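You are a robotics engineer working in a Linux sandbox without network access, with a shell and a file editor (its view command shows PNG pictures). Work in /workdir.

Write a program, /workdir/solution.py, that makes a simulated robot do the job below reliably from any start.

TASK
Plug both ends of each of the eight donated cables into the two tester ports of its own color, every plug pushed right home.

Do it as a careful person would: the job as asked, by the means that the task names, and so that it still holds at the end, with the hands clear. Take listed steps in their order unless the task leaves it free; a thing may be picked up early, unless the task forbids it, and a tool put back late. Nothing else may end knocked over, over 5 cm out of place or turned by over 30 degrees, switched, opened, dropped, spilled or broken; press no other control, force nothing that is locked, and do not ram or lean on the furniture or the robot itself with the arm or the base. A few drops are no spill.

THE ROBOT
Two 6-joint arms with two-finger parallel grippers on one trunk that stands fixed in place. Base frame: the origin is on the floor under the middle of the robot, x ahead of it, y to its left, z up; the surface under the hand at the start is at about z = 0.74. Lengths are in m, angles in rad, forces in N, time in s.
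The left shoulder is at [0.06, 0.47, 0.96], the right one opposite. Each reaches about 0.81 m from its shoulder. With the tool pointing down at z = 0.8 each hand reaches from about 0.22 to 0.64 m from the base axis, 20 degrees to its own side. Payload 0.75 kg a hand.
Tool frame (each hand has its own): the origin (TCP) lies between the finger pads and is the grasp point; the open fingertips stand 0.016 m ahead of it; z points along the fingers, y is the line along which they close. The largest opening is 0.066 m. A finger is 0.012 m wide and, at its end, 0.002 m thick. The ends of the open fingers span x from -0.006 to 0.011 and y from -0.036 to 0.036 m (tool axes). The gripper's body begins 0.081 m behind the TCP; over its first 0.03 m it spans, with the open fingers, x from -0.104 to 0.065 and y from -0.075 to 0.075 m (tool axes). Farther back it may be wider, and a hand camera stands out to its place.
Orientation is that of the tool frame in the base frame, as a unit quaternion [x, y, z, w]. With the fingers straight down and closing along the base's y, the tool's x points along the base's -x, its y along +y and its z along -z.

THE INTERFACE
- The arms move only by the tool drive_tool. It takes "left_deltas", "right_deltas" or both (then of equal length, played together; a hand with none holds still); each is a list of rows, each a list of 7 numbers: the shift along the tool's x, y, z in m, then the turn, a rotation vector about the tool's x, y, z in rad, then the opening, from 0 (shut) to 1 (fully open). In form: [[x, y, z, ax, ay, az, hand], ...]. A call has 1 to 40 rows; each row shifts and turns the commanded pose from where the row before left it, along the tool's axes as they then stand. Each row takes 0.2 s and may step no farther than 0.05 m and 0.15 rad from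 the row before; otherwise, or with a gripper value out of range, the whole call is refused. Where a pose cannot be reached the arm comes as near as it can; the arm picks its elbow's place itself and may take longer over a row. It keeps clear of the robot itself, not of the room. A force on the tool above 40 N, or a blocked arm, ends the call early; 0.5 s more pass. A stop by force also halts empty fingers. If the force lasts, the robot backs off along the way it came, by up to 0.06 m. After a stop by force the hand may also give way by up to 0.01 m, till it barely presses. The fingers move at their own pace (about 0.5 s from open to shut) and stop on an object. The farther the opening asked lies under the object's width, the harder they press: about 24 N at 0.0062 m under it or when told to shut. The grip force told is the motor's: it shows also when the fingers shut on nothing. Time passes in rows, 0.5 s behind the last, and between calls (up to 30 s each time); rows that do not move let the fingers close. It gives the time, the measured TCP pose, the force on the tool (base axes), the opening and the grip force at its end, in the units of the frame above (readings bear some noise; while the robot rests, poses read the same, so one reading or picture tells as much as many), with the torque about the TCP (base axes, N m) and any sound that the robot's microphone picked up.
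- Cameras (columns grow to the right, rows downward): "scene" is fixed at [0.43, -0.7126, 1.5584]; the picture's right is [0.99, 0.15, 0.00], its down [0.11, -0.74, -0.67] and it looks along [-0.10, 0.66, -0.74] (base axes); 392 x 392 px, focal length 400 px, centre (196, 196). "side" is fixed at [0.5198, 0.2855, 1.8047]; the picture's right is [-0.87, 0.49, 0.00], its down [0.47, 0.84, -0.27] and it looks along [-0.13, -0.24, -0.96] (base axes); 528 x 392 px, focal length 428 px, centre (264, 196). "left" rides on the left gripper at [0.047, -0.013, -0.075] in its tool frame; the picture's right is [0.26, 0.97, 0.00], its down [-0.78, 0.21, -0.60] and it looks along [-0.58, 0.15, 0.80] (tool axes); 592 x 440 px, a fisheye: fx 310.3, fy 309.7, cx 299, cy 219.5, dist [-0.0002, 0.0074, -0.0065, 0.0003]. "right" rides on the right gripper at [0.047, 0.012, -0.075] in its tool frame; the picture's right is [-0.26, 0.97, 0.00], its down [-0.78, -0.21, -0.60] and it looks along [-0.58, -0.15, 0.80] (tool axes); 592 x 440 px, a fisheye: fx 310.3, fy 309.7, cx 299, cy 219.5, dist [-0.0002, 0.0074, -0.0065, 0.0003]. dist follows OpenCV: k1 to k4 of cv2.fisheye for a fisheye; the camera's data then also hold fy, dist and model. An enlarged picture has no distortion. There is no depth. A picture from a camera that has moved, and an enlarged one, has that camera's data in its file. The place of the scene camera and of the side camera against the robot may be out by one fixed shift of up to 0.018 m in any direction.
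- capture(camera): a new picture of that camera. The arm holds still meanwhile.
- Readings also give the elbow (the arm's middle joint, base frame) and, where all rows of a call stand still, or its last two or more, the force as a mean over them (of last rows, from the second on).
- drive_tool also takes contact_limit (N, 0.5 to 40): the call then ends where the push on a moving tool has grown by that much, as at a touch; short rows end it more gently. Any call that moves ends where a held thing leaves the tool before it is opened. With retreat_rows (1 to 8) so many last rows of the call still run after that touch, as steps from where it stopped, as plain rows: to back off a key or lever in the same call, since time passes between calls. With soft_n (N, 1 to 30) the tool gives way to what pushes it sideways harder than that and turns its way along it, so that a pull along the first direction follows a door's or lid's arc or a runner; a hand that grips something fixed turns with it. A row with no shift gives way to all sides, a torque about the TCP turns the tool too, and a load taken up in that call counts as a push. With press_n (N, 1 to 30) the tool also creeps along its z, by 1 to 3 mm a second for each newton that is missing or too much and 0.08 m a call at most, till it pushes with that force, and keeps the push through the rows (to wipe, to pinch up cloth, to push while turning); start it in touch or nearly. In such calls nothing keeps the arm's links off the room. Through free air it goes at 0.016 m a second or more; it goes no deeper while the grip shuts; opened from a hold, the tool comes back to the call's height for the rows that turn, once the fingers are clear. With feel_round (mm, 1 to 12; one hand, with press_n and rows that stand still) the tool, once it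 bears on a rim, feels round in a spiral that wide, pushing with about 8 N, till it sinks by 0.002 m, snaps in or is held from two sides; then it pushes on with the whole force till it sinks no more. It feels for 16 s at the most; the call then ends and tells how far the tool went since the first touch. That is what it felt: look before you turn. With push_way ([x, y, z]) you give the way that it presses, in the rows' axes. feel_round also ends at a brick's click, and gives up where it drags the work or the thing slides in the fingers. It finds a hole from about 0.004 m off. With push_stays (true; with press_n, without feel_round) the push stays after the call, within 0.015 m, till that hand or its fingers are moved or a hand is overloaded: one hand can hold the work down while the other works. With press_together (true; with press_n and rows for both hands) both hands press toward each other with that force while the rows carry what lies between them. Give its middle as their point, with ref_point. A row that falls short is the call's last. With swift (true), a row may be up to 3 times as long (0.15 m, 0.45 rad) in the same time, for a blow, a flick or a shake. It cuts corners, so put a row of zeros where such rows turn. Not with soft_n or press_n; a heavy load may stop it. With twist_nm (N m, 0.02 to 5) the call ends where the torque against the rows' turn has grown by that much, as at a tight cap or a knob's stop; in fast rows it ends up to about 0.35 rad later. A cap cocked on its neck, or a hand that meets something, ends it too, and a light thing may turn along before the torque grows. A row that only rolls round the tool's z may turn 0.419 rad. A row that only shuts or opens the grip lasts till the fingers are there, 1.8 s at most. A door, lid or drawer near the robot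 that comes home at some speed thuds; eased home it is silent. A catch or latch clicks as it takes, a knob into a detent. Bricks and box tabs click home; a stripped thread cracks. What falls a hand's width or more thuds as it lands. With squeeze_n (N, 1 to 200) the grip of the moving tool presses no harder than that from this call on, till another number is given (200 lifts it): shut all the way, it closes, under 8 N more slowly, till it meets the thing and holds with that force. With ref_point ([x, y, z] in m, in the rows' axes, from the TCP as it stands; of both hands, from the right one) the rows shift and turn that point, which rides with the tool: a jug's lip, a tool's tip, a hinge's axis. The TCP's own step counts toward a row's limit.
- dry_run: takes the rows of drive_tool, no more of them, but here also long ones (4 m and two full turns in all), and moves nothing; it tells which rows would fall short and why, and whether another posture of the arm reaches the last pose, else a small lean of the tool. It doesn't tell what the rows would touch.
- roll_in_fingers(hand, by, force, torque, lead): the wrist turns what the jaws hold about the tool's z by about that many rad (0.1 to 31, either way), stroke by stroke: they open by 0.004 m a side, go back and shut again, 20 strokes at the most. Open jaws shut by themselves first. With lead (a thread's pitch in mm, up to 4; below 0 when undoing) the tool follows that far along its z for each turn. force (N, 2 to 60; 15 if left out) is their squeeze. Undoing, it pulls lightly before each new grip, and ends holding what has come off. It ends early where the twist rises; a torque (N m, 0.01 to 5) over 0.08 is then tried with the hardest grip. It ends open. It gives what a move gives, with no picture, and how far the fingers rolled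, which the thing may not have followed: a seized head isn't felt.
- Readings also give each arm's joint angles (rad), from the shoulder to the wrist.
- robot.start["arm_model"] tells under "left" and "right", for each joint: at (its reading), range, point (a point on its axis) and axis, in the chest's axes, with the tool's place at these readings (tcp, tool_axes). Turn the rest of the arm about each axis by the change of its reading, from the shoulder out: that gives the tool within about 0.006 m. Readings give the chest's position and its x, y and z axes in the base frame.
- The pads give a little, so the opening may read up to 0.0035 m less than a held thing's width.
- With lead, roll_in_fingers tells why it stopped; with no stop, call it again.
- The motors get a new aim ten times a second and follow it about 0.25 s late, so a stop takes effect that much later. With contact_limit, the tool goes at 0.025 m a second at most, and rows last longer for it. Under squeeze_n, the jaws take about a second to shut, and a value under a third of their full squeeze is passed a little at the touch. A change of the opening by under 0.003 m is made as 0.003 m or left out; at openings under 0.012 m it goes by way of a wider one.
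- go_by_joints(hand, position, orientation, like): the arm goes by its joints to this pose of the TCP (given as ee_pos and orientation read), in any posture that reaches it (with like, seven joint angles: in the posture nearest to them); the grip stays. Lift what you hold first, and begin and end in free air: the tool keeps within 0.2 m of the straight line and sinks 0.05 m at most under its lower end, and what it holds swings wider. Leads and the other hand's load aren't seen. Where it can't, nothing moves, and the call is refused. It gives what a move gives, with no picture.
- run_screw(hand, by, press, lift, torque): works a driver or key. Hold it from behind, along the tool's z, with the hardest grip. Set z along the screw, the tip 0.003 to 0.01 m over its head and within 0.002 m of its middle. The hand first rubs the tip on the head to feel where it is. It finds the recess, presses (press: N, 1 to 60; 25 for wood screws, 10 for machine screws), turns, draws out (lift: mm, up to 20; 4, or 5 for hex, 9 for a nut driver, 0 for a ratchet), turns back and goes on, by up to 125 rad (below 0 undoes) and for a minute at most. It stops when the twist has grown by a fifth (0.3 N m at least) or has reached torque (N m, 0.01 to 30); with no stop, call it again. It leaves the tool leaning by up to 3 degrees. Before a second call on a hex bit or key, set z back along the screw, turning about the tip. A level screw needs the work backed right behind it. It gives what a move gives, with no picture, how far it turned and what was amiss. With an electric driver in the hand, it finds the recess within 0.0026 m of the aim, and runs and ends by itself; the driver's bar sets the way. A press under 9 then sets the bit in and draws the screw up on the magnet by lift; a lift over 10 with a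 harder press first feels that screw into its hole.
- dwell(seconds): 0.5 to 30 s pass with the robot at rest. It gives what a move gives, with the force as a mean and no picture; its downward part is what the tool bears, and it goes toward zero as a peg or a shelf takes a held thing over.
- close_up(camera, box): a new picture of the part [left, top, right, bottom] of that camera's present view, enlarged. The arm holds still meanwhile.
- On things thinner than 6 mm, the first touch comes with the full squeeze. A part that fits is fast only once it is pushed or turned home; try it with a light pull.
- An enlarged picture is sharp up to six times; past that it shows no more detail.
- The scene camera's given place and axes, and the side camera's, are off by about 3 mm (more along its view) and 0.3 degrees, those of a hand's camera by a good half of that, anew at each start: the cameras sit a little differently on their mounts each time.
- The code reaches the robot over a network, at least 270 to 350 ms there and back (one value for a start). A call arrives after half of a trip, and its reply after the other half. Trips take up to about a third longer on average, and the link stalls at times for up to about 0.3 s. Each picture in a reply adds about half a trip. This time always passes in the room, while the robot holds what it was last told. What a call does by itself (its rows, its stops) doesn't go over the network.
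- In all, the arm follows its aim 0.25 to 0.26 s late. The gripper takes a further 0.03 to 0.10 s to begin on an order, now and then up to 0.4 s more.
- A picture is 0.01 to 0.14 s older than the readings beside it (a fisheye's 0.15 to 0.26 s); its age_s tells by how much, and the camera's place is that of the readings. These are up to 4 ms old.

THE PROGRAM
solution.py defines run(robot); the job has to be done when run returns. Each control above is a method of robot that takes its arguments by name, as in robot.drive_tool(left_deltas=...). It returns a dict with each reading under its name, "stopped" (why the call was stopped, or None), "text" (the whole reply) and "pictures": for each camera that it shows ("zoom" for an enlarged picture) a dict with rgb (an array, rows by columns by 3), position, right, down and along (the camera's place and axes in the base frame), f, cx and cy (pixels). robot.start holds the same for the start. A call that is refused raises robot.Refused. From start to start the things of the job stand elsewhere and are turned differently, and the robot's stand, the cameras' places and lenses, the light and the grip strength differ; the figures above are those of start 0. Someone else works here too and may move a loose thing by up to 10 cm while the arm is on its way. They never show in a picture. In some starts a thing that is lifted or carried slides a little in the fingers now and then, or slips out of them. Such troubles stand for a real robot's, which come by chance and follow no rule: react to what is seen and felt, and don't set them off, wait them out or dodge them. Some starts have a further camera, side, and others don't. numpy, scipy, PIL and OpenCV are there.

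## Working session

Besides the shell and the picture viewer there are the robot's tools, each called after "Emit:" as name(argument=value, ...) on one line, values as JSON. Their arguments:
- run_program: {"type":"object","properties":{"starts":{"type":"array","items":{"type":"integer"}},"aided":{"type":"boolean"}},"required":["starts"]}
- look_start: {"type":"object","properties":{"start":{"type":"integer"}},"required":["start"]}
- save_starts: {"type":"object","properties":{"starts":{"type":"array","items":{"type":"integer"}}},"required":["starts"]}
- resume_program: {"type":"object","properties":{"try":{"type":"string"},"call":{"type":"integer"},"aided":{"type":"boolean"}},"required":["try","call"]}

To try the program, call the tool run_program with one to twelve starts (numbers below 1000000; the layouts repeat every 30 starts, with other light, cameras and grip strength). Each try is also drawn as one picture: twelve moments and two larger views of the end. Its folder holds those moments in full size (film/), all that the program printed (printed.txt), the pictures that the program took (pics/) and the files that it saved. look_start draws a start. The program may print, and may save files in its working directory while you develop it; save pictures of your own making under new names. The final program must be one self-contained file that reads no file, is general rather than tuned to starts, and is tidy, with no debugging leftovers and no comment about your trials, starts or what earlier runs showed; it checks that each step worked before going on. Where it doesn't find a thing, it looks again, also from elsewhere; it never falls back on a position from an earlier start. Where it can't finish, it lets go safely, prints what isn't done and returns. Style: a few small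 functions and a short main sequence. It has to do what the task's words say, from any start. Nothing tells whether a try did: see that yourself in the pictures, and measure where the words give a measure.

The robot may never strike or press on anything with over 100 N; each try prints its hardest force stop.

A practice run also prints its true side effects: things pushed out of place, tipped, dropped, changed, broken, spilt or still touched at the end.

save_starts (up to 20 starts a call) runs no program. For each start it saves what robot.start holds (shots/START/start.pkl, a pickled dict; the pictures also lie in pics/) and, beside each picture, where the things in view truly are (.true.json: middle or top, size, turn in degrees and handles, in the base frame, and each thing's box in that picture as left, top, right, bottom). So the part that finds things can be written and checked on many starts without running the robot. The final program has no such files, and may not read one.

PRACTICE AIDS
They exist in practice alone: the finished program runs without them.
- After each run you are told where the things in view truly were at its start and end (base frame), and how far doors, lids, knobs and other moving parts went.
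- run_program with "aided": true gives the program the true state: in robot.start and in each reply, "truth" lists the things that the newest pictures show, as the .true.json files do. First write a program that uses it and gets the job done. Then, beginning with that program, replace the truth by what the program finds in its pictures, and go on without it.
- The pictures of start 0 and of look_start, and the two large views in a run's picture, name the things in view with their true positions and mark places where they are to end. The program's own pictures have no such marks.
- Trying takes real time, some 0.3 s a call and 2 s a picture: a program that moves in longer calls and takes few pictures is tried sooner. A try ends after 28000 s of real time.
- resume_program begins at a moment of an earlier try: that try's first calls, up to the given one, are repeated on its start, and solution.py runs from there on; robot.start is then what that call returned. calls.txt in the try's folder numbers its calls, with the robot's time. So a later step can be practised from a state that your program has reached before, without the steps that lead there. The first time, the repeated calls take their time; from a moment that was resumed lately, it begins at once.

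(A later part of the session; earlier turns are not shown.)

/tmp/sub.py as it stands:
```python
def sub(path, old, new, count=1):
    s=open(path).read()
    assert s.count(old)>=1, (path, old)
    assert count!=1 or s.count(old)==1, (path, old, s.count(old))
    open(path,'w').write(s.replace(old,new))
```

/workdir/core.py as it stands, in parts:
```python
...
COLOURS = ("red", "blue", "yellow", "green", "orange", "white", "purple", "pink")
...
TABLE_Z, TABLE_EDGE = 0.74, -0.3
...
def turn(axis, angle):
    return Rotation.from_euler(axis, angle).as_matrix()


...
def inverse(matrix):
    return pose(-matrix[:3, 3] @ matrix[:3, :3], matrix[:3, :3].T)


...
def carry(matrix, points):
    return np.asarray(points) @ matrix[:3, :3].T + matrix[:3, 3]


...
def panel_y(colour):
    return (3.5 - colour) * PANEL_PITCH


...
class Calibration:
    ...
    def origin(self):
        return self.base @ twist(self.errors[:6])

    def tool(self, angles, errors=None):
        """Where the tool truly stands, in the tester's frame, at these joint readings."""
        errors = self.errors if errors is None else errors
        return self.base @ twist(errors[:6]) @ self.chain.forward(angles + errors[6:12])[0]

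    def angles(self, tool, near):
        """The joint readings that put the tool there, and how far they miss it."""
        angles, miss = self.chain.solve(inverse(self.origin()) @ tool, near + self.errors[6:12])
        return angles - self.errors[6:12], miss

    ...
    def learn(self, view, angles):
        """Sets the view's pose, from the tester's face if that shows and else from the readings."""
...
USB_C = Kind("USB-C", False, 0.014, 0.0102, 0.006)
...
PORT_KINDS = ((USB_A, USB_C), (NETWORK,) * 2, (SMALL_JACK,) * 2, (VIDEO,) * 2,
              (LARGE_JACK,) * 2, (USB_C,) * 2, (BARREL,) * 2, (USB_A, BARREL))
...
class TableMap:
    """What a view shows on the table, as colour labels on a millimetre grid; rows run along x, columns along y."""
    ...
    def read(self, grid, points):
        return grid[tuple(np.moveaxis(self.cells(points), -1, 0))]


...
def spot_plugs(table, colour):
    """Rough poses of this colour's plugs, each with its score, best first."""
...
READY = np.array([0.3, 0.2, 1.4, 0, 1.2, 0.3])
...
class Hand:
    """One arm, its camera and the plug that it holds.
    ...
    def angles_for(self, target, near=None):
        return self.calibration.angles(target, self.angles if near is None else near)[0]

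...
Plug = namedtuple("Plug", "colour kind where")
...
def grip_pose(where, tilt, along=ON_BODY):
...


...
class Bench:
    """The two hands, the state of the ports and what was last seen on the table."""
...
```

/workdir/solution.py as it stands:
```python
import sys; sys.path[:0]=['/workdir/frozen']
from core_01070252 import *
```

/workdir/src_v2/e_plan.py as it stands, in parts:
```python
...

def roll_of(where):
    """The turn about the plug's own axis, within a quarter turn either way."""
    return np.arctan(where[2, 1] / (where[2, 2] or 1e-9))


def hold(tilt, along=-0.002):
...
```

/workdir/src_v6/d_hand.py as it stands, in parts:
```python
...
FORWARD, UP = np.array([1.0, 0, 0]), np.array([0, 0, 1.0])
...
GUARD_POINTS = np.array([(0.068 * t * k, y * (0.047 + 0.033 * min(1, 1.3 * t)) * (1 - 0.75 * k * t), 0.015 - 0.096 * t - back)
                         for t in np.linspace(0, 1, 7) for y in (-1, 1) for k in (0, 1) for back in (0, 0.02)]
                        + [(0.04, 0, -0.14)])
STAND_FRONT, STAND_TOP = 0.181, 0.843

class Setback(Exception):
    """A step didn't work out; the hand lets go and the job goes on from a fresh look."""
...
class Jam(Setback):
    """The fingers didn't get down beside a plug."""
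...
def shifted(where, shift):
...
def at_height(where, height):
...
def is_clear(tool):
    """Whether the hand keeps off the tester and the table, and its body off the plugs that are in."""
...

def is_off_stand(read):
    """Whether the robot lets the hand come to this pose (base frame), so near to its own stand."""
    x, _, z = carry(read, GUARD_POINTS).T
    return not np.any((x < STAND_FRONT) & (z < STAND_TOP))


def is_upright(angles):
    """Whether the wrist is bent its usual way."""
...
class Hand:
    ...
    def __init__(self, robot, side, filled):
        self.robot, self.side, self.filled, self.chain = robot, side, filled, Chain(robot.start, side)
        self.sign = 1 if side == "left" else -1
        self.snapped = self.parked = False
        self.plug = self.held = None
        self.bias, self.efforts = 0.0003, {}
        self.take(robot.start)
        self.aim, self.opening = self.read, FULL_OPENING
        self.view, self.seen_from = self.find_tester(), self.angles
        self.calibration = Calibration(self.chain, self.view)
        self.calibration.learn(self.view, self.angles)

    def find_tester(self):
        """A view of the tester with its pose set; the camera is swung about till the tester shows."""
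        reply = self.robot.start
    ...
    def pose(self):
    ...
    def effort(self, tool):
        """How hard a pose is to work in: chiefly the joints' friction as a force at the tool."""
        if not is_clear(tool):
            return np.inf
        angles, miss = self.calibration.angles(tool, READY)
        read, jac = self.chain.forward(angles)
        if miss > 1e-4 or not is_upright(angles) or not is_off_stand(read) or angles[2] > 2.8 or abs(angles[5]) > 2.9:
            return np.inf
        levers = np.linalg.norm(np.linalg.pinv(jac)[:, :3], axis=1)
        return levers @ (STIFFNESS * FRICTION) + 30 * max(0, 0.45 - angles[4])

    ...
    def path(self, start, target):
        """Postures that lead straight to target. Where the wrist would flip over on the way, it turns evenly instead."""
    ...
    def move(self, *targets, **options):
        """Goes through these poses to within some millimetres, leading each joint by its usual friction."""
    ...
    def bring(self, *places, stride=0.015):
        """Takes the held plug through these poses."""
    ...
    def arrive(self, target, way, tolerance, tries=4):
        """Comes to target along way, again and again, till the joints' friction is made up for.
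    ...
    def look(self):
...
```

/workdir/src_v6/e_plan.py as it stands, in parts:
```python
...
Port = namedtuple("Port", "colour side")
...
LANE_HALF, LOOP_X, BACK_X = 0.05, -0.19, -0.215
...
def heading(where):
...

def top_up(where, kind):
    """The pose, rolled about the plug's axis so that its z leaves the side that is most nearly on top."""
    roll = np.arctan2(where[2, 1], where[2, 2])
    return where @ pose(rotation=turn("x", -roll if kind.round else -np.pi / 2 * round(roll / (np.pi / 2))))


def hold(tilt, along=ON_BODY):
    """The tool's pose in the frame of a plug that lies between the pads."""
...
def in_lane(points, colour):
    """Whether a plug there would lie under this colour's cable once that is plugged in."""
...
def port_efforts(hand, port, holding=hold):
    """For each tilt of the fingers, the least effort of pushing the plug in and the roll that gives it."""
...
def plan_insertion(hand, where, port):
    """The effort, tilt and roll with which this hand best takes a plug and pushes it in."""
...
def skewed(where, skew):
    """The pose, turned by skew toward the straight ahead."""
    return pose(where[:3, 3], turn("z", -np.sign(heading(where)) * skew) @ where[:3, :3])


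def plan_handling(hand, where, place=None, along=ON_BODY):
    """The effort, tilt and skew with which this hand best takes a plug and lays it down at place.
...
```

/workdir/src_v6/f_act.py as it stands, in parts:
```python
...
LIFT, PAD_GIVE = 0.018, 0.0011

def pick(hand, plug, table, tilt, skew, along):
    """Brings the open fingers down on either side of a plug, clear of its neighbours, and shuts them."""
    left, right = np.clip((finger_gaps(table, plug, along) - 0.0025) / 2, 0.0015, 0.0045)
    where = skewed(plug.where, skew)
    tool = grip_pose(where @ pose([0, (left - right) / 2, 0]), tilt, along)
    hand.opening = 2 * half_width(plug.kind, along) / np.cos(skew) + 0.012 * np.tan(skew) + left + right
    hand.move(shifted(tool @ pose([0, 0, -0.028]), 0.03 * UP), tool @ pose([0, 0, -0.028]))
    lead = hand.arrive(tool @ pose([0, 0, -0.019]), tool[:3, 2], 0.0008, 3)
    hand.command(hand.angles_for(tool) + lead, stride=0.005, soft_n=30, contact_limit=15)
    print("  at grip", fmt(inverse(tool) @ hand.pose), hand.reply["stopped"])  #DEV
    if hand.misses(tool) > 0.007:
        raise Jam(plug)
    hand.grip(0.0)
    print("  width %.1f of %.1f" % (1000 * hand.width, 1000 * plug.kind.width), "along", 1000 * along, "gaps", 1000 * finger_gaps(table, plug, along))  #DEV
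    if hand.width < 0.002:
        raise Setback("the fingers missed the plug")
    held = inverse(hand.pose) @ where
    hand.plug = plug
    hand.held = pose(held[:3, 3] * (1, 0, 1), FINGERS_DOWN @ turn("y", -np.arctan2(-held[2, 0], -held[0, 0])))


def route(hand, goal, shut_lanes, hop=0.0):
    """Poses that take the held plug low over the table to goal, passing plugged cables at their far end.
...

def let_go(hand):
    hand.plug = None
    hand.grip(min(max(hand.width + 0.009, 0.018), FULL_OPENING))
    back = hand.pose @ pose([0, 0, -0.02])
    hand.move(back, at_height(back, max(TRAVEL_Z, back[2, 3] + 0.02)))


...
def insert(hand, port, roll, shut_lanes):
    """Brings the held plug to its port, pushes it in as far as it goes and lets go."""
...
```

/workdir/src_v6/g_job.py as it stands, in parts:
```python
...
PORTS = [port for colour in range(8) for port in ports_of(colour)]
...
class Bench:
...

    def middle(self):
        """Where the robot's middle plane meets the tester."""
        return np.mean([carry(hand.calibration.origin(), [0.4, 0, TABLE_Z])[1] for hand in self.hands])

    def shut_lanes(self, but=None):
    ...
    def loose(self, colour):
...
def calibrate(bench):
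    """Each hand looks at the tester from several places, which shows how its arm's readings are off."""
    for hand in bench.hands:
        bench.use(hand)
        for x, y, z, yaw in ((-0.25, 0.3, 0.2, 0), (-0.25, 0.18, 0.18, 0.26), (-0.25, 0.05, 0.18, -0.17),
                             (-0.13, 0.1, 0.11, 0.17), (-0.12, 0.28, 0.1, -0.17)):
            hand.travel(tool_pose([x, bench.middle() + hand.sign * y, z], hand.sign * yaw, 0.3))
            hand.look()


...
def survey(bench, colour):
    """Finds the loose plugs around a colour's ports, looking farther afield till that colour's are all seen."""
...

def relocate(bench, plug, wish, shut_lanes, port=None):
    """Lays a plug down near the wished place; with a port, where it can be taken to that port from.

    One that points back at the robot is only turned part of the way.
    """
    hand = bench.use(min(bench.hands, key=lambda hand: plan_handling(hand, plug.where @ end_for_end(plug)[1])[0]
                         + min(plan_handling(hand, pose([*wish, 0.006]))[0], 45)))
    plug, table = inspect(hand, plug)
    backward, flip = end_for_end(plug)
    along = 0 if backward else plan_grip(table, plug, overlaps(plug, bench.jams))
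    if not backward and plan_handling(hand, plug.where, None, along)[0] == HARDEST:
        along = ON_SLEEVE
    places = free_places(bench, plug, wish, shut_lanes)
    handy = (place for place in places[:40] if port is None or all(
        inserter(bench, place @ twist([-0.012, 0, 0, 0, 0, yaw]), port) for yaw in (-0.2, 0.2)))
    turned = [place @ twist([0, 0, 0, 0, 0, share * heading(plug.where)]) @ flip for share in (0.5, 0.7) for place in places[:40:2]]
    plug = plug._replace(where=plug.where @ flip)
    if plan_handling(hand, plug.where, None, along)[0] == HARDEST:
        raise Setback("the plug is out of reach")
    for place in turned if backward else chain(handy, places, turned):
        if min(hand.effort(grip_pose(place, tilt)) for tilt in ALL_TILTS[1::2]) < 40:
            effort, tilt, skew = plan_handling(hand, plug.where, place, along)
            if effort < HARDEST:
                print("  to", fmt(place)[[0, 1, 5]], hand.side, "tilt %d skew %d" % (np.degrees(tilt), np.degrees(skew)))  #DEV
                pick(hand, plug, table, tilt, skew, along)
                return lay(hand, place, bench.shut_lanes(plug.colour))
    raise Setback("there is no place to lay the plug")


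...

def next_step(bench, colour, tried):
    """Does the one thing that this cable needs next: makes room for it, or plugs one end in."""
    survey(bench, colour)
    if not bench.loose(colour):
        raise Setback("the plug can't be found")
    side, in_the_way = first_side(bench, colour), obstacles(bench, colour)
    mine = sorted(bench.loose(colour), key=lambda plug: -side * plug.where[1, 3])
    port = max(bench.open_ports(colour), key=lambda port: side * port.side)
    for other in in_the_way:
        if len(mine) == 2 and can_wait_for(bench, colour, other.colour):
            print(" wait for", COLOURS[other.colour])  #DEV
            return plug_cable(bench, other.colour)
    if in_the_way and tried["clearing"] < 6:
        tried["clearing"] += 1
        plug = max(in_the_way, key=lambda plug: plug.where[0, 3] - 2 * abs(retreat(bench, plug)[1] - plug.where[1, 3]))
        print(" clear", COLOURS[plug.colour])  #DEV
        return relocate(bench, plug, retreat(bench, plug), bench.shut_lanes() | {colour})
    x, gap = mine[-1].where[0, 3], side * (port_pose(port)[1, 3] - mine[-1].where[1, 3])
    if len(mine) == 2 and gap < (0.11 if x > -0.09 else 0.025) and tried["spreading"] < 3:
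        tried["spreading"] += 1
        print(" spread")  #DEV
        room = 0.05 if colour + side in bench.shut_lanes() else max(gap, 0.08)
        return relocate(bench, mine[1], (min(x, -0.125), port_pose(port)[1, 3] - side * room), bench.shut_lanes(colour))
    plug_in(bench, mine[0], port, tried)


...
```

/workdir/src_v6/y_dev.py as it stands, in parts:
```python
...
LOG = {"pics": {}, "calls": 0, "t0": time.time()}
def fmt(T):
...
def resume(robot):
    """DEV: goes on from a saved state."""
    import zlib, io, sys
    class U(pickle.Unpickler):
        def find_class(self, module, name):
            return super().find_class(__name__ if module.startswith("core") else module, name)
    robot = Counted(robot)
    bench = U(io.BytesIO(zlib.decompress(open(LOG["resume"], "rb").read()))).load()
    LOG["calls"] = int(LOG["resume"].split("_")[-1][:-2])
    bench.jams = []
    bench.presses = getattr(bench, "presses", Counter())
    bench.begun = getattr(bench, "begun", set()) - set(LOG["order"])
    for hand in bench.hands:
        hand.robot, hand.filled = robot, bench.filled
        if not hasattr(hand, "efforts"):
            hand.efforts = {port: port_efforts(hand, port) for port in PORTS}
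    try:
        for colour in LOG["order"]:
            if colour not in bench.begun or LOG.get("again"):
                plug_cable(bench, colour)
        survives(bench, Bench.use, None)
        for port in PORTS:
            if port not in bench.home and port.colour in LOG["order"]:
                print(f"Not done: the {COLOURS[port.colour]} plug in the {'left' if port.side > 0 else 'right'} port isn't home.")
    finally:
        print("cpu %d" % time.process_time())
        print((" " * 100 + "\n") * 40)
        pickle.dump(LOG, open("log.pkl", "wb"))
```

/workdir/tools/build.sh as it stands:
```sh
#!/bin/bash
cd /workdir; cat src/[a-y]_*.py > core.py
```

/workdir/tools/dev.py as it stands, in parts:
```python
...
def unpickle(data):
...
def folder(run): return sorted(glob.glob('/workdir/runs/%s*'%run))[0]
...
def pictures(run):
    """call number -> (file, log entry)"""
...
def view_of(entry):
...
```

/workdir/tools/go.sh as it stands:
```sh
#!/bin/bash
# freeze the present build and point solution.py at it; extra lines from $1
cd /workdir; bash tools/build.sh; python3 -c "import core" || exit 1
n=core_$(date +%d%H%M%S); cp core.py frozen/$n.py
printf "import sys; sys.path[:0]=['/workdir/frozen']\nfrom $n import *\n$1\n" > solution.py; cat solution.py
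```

```bash
cd /workdir && cat > /tmp/e1.py <<'EOF'
import sys; sys.path.insert(0,'/tmp')
from sub import sub
d,e,f,g,y='src/d_hand.py','src/e_plan.py','src/f_act.py','src/g_job.py','src/y_dev.py'
sub(d,'''for k in (0, 1) for back in (0, 0.02)]
                        + [(0.04, 0, -0.14)])
STAND_FRONT, STAND_TOP = 0.181, 0.843''','''for k in (0, 1) for back in (0, 0.02)]
                        + [(0.04, 0, -0.14), (0.068, -0.02, -0.109), (0.068, 0.02, -0.109)])
STAND_AS_READ, STAND_AS_SEEN = (0.181, 0.843), (0.187, 0.835)''')
sub(d,'''def is_off_stand(read):
    """Whether the robot lets the hand come to this pose (base frame), so near to its own stand."""
    x, _, z = carry(read, GUARD_POINTS).T
    return not np.any((x < STAND_FRONT) & (z < STAND_TOP))''','''def is_off_stand(tool, front, top):
    """Whether the hand at this pose (base frame) keeps off the robot's own stand."""
    x, _, z = carry(tool, GUARD_POINTS).T
    return not np.any((x < front) & (z < top))''')
sub(d,'''        self.calibration.learn(self.view, self.angles)

    def find_tester''','''        self.calibration.learn(self.view, self.angles)
        self.base = self.calibration.origin()

    def find_tester''')
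sub(d,'''        if not is_clear(tool):
            return np.inf''','''        if not is_clear(tool) or not is_off_stand(inverse(self.base) @ tool, *STAND_AS_SEEN):
            return np.inf''')
sub(d,'''        if miss > 1e-4 or not is_upright(angles) or not is_off_stand(read) or angles[2] > 2.8 or abs(angles[5]) > 2.9:''',
'''        if miss > 1e-4 or not is_upright(angles) or angles[2] > 2.8 or abs(angles[5]) > 2.9 or not is_off_stand(read, *STAND_AS_READ):''')
sub(e,'''    """The pose, turned by skew toward the straight ahead."""
    return pose(where[:3, 3], turn("z", -np.sign(heading(where)) * skew) @ where[:3, :3])''',
'''    """The pose, turned and rolled by up to skew toward lying straight ahead and flat."""
    yaw, roll = np.clip([heading(where), roll_of(where)], -skew, skew)
    return pose(where[:3, 3], turn("z", -yaw) @ where[:3, :3] @ turn("x", -roll))''')
sub(e,'''def top_up(where, kind):''','''def roll_of(where):
    return np.arctan2(where[2, 1], where[2, 2])


def top_up(where, kind):''')
sub(e,'''    roll = np.arctan2(where[2, 1], where[2, 2])
    return where @ pose(rotation=turn("x", -roll if''','''    roll = roll_of(where)
    return where @ pose(rotation=turn("x", -roll if''')
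sub(f,'''    hand.move(shifted(tool @ pose([0, 0, -0.028]), 0.03 * UP), tool @ pose([0, 0, -0.028]))
    lead = hand.arrive(tool @ pose([0, 0, -0.019]), tool[:3, 2], 0.0008, 3)
''','''    try:
        hand.move(shifted(tool @ pose([0, 0, -0.028]), 0.03 * UP), tool @ pose([0, 0, -0.028]))
        lead = hand.arrive(tool @ pose([0, 0, -0.019]), tool[:3, 2], 0.0008, 3)
    except Setback:
        raise Jam(plug)
''')
sub(g,'''    def middle(self):
        """Where the robot's middle plane meets the tester."""
        return np.mean([carry(hand.calibration.origin(), [0.4, 0, TABLE_Z])[1] for hand in self.hands])
''','''    def base(self):
        """Where the robot stands, going by the places of its two shoulders."""
        left, right = (carry(hand.calibration.origin(), hand.chain.points[0]) for hand in self.hands)
        facing = turn("z", np.arctan2(right[0] - left[0], left[1] - right[1]))
        return pose((left + right) / 2, facing) @ pose(-np.mean([hand.chain.points[0] for hand in self.hands], axis=0))

    def middle(self):
        """Where the robot's middle plane meets the tester."""
        return carry(self.base(), [0.4, 0, TABLE_Z])[1]
''')
sub(g,'''    for hand in bench.hands:
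        hand.efforts = {port''','''    for hand in bench.hands:
        hand.base = bench.base()
        hand.efforts = {port''')
sub(g,'''def relocate(bench, plug, wish, shut_lanes, port=None):
    """Lays a plug down near the wished place; with a port, where it can be taken to that port from.

    One that points back at the robot is only turned part of the way.
    """''','''def relocate(bench, plug, wish, shut_lanes, port=None, hoist=False):
    """Lays a plug down near the wished place; with a port, where it can be taken to that port from.

    One that points back at the robot is only turned part of the way. With hoist, its cable is first drawn up there.
    """''')
sub(g,'''                pick(hand, plug, table, tilt, skew, along)
                return lay''','''                pick(hand, plug, table, tilt, skew, along)
                if hoist:
                    draw_up(hand, place, bench.shut_lanes())
                return lay''')
sub(f,'''def let_go(hand):''','''def draw_up(hand, place, shut_lanes):
    """Takes the held plug to a place and lifts it high there, which pulls its whole cable that way."""
    low = shifted(place, UP * LIFT)
    high = next((at_height(place, z) for z in (0.3, 0.24, 0.18) if hand.effort(at_height(place, z) @ inverse(hand.held)) < np.inf), low)
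    hand.bring(*route(hand, low, shut_lanes), high)
    print("  high", fmt(high), np.round(hand.wrench[:3]), "width %.1f" % (1000 * hand.width))  #DEV
    hand.look()  #DEV
    hand.robot.capture(camera="scene")  #DEV
    LOG["pics"][LOG["calls"]] = dict(pose=np.eye(4), tool=hand.pose, gains=np.ones(3), side="scene", kind="scene", args=())  #DEV
    hand.bring(low)


def let_go(hand):''')
sub(g,'''def next_step(bench, colour, tried):
    """Does the one thing that this cable needs next: makes room for it, or plugs one end in."""
    survey(bench, colour)
    if not bench.loose(colour):
        raise Setback("the plug can't be found")
''','''def caught_in(bench, colour):
    """The far lanes that this cable has been dragged into; it is likely to be looped through the cable plugged in there."""
    points = np.mgrid[LOOP_X:-0.02:0.001, -0.4:0.4:0.001].reshape(2, -1).T
    mine = [points[table.read(table.labels, points) == colour] for table in bench.tables]
    return [lane for lane in bench.shut_lanes() if abs(lane - colour) > 1 and max(in_lane(seen, lane).sum() for seen in mine) > 350]


def unhook(bench, colour, lane):
    """Pulls a cable right out of the loop in that lane, which would twist its flat plugs and tug at them."""
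    plug = min(bench.loose(colour), key=lambda plug: min(plan_handling(hand, plug.where)[0] for hand in bench.hands))
    print(" unhook from", COLOURS[lane])  #DEV
    relocate(bench, plug, (BACK_X, panel_y(lane) + 0.47 * np.sign(lane - colour)), bench.shut_lanes(), hoist=True)


def next_step(bench, colour, tried):
    """Does the one thing that this cable needs next: frees it, makes room for it, or plugs one end in."""
    survey(bench, colour)
    if not bench.loose(colour):
        raise Setback("the plug can't be found")
    for lane in caught_in(bench, colour):
        if colour not in bench.shut_lanes() and not PORT_KINDS[colour][0].round and tried["unhooking"] < 2:
            tried["unhooking"] += 1
            return unhook(bench, colour, lane)
''')
sub(y,'''        if not hasattr(hand, "efforts"):
            hand.efforts''','''        hand.base = bench.base()
        if True:
            hand.efforts''')
EOF
python3 /tmp/e1.py && bash tools/build.sh && cat > /tmp/t21.py <<'EOF'
import sys; sys.path[:0]=['/workdir','/workdir/tools']
from dev import *
from core import *
import zlib
for name,n in (('032_start96',673),('032_start69',702),('032_start63',803)):
    b=unpickle(zlib.decompress(open(folder(name)+'/state_%d.z'%n,'rb').read()))
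    print(name, fmt(b.base()), b.middle())
    for h in b.hands:
        h.base=b.base(); old=h.efforts; h.efforts={p:port_efforts(h,p) for p in PORTS}
        print(h.side, max(abs(np.nan_to_num(np.array(old[p])[:,0]-np.array(h.efforts[p])[:,0])).max() for p in PORTS))
        for y in (-0.42,-0.2,0,0.155,0.335):
            print(y,[np.round(plan_handling(h,pose([x,y,0.006]))[:2],2).tolist() for x in (-0.25,-0.235,-0.215)], [round(h.effort(pose([-0.215,y,z])@hold(0.1)),0) for z in (0.18,0.24,0.3)])
    h=b.hands[1]
    w=top_up(pose([-0.094,-0.0935,0.0097],turn('xyz',np.radians([-48,-4.6,-69.5]))),USB_C)
    print(plan_handling(h,w), plan_handling(b.hands[0],w))
    w=pose([-0.203,0.03,0.007])
    print([plan_insertion(h,w,Port(4,s)) for s in (1,-1) for h in b.hands])
EOF
python3 /tmp/t21.py 2>&1 | grep -v Warn
```

```text
  print(h.side, max(abs(np.nan_to_num(np.array(old[p])[:,0]-np.array(h.efforts[p])[:,0])).max() for p in PORTS))
032_start96 [-496.5   69.4 -742.6    0.     0.    -0.3] 0.06740370760882299
left 1.7976931348623157e+308
-0.42 [[90, 0], [90, 0], [90, 0]] [inf, inf, inf]
-0.2 [[90, 0], [90, 0], [90, 0]] [inf, inf, inf]
0 [[46.11, -0.17], [39.77, 0.0], [34.46, 0.26]] [np.float64(89.0), inf, inf]
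0.155 [[22.54, -0.17], [21.64, 0.0], [21.34, 0.26]] [np.float64(22.0), np.float64(23.0), np.float64(26.0)]
0.335 [[22.8, -0.17], [22.45, 0.0], [22.05, 0.0]] [np.float64(21.0), np.float64(21.0), np.float64(21.0)]
right 8.156913659707342
-0.42 [[24.04, -0.52], [23.67, -0.52], [23.3, -0.52]] [np.float64(23.0), np.float64(22.0), np.float64(22.0)]
-0.2 [[22.72, -0.17], [22.43, 0.0], [22.03, 0.0]] [np.float64(21.0), np.float64(21.0), np.float64(21.0)]
0 [[23.03, -0.17], [22.08, 0.0], [21.61, 0.26]] [np.float64(23.0), np.float64(25.0), np.float64(28.0)]
0.155 [[90, 0], [58.52, 0.0], [43.79, 0.26]] [inf, inf, inf]
0.335 [[90, 0], [90, 0], [90, 0]] [inf, inf, inf]
(np.float64(37.76768265950154), np.float64(0.2617993877991494), 0.4) (90, 0, 0)
[(np.float64(73.7632914565088), np.float64(0.3490658503988659), np.float64(-0.4188790204786391)), (np.float64(29.950720450822015), np.float64(0.3490658503988659), np.float64(0.20943951023931956)), (inf, 0, 0), (np.float64(28.20180364146855), np.float64(0.3490658503988659), np.float64(0.0))]
032_start69 [-546.7  -29.4 -742.     0.     0.    -0.3] -0.03143931229649338
left 5.352589975024429
-0.42 [[90, 0], [90, 0], [90, 0]] [inf, inf, inf]
-0.2 [[90, 0], [90, 0], [90, 0]] [inf, inf, inf]
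0 [[22.87, 0.26], [23.15, 0.26], [23.57, 0.38]] [np.float64(28.0), np.float64(32.0), np.float64(47.0)]
0.155 [[21.1, 0.0], [21.03, 0.12], [20.97, 0.12]] [np.float64(21.0), np.float64(22.0), np.float64(23.0)]
0.335 [[22.82, -0.35], [22.6, -0.35], [22.21, -0.17]] [np.float64(21.0), np.float64(21.0), np.float64(21.0)]
right 0.3145330817637415
-0.42 [[22.87, -0.35], [22.64, -0.35], [22.26, -0.17]] [np.float64(21.0), np.float64(21.0), np.float64(21.0)]
-0.2 [[21.01, 0.12], [20.98, 0.12], [20.97, 0.12]] [np.float64(21.0), np.float64(22.0), np.float64(24.0)]
0 [[27.01, 0.38], [27.15, 0.52], [27.53, 0.7]] [np.float64(50.0), inf, inf]
0.155 [[90, 0], [90, 0], [90, 0]] [inf, inf, inf]
0.335 [[90, 0], [90, 0], [90, 0]] [inf, inf, inf]
(np.float64(40.627631149740026), np.float64(0.12217304763960307), 0.4) (np.float64(32.041106688158166), np.float64(0.3839724354387525), 0)
[(np.float64(37.66277359597032), np.float64(0.7853981633974483), np.float64(-0.20943951023931956)), (np.float64(38.41756478473593), np.float64(0.7853981633974483), np.float64(0.4188790204786391)), (np.float64(42.58319405739233), np.float64(0.7853981633974483), np.float64(-0.4188790204786391)), (np.float64(34.56034141919672), np.float64(0.7853981633974483), np.float64(0.20943951023931956))]
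032_start63 [-501.5   24.5 -742.1    0.     0.    -1.1] 0.01651105348582515
left 1.7976931348623157e+308
-0.42 [[90, 0], [90, 0], [90, 0]] [inf, inf, inf]
-0.2 [[90, 0], [90, 0], [90, 0]] [inf, inf, inf]
0 [[29.8, -0.17], [27.88, 0.0], [27.29, 0.12]] [np.float64(33.0), np.float64(43.0), inf]
0.155 [[21.87, -0.17], [21.17, 0.0], [21.01, 0.12]] [np.float64(21.0), np.float64(22.0), np.float64(24.0)]
0.335 [[23.29, -0.52], [22.99, -0.35], [22.66, -0.17]] [np.float64(22.0), np.float64(21.0), np.float64(21.0)]
right 1.7976931348623157e+308
-0.42 [[23.78, -0.52], [23.47, -0.52], [23.17, -0.35]] [np.float64(23.0), np.float64(22.0), np.float64(21.0)]
-0.2 [[21.76, 0.0], [21.58, 0.0], [21.37, 0.12]] [np.float64(21.0), np.float64(21.0), np.float64(22.0)]
0 [[23.77, 0.0], [23.14, 0.12], [23.02, 0.26]] [np.float64(26.0), np.float64(30.0), np.float64(41.0)]
0.155 [[90, 0], [90, 0], [90, 0]] [inf, inf, inf]
0.335 [[90, 0], [90, 0], [90, 0]] [inf, inf, inf]
(np.float64(37.85508668932666), np.float64(0.12217304763960307), 0.4) (np.float64(45.367735510354954), np.float64(0.3839724354387525), 0)
[(np.float64(45.992507758615915), np.float64(0.2617993877991494), np.float64(-0.4188790204786391)), (np.float64(32.471097244297056), np.float64(0.3490658503988659), np.float64(0.4188790204786391)), (np.float64(112.06470980123544), np.float64(0.2617993877991494), np.float64(-0.4188790204786391)), (np.float64(30.395194529669496), np.float64(0.3490658503988659), np.float64(0.20943951023931956))]
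```

```bash
cd /workdir && cat > /tmp/t22.py <<'EOF'
import sys; sys.path[:0]=['/workdir','/workdir/tools']
from dev import *
from core import *
import core, zlib
for name,n in (('032_start96',673),('032_start69',702)):
    b=unpickle(zlib.decompress(open(folder(name)+'/state_%d.z'%n,'rb').read()))
    P=pictures(name)
    b.tables=[TableMap(view_of(P[k])) for k in range(n+1,n+8) if k in P and P[k][1]['kind']=='look' and abs(P[k][1]['tool'][2,3]-0.19)<0.015]
    for h in b.hands: h.base=b.base()
    print(caught_in(b,5), caught_in(b,4))
    b.plugs=[Plug(5,USB_C,w) for s,w in spot_plugs(b.tables[1],5)]
    print([fmt(p.where) for p in b.plugs])
    core.inspect=lambda hand,plug:(plug,b.tables[1])
    def pick(hand,plug,table,tilt,skew,along):
        print('pick',hand.side,fmt(plug.where),tilt,skew,along); hand.plug=plug; hand.held=inverse(hold(tilt)); hand.angles=hand.angles_for(grip_pose(plug.where,tilt),READY)
    core.pick=pick
    def bring(hand,*places,stride=0):
        print([ (fmt(p)[[0,1,2,5]].tolist(), round(hand.effort(p@inverse(hand.held)))) for p in places]); hand.angles=hand.angles_for(places[-1]@inverse(hand.held),READY)
    Hand.bring=bring; Hand.look=lambda h:None; core.let_go=lambda h:None; Bench.use=lambda b,h:h
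    class R: capture=staticmethod(lambda **k:None)
    for h in b.hands: h.robot=R
    unhook(b,5,3)
EOF
python3 /tmp/t22.py && bash tools/go.sh
```

```text
[3] []
[array([-123. , -127. ,    6. ,    0. ,    0. ,  -52.5])]
 unhook from green
  to [-215. -420.    0.] right tilt 7 skew 0
pick right [-123.  -127.     6.     0.     0.   -52.5] 0.12217304763960307 0 -0.002
[([-123.0, -127.0, 45.0, -52.5], 21), ([-170.0, -127.0, 45.0, -52.5], 21), ([-170.0, -420.0, 45.0, 0.0], 24), ([-215.0, -420.0, 23.1, 0.0], 32), ([-215.0, -420.0, 300.0, 0.0], 22)]
  high [-215. -420.  300.    0.    0.    0.] [-6. -9. -0.] width 65.8
[([-215.0, -420.0, 23.1, 0.0], 32)]
[([-215.0, -420.0, 31.1, -0.0], 30), ([-215.0, -420.0, 23.1, 0.0], 32), ([-215.0, -420.0, 6.6, 0.0], 34)]
[3] []
[array([-115.5, -105. ,    6. ,    0. ,    0. ,  -67.5]), array([-69.5, -80. ,   6. ,   0. ,   0. , 112.5]), array([-104.5,   57.5,    6. ,    0. ,    0. ,  112.5])]
 unhook from green
  to [-215. -420.    0.] right tilt 0 skew 0
pick right [-115.5 -105.     6.     0.     0.   -67.5] 0.0 0 -0.005
[([-115.5, -105.0, 45.0, -67.5], 29), ([-170.0, -105.0, 45.0, -67.5], 25), ([-170.0, -420.0, 45.0, 0.0], 21), ([-215.0, -420.0, 23.1, 0.0], 22), ([-215.0, -420.0, 300.0, 0.0], 21)]
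  high [-215. -420.  300.    0.    0.    0.] [8. 4. 0.] width 66.0
[([-215.0, -420.0, 23.1, 0.0], 22)]
[([-215.0, -420.0, 31.1, -0.0], 22), ([-215.0, -420.0, 23.1, 0.0], 22), ([-215.0, -420.0, 6.0, 0.0], 22)]
import sys; sys.path[:0]=['/workdir/frozen']
from core_01081808 import *
```

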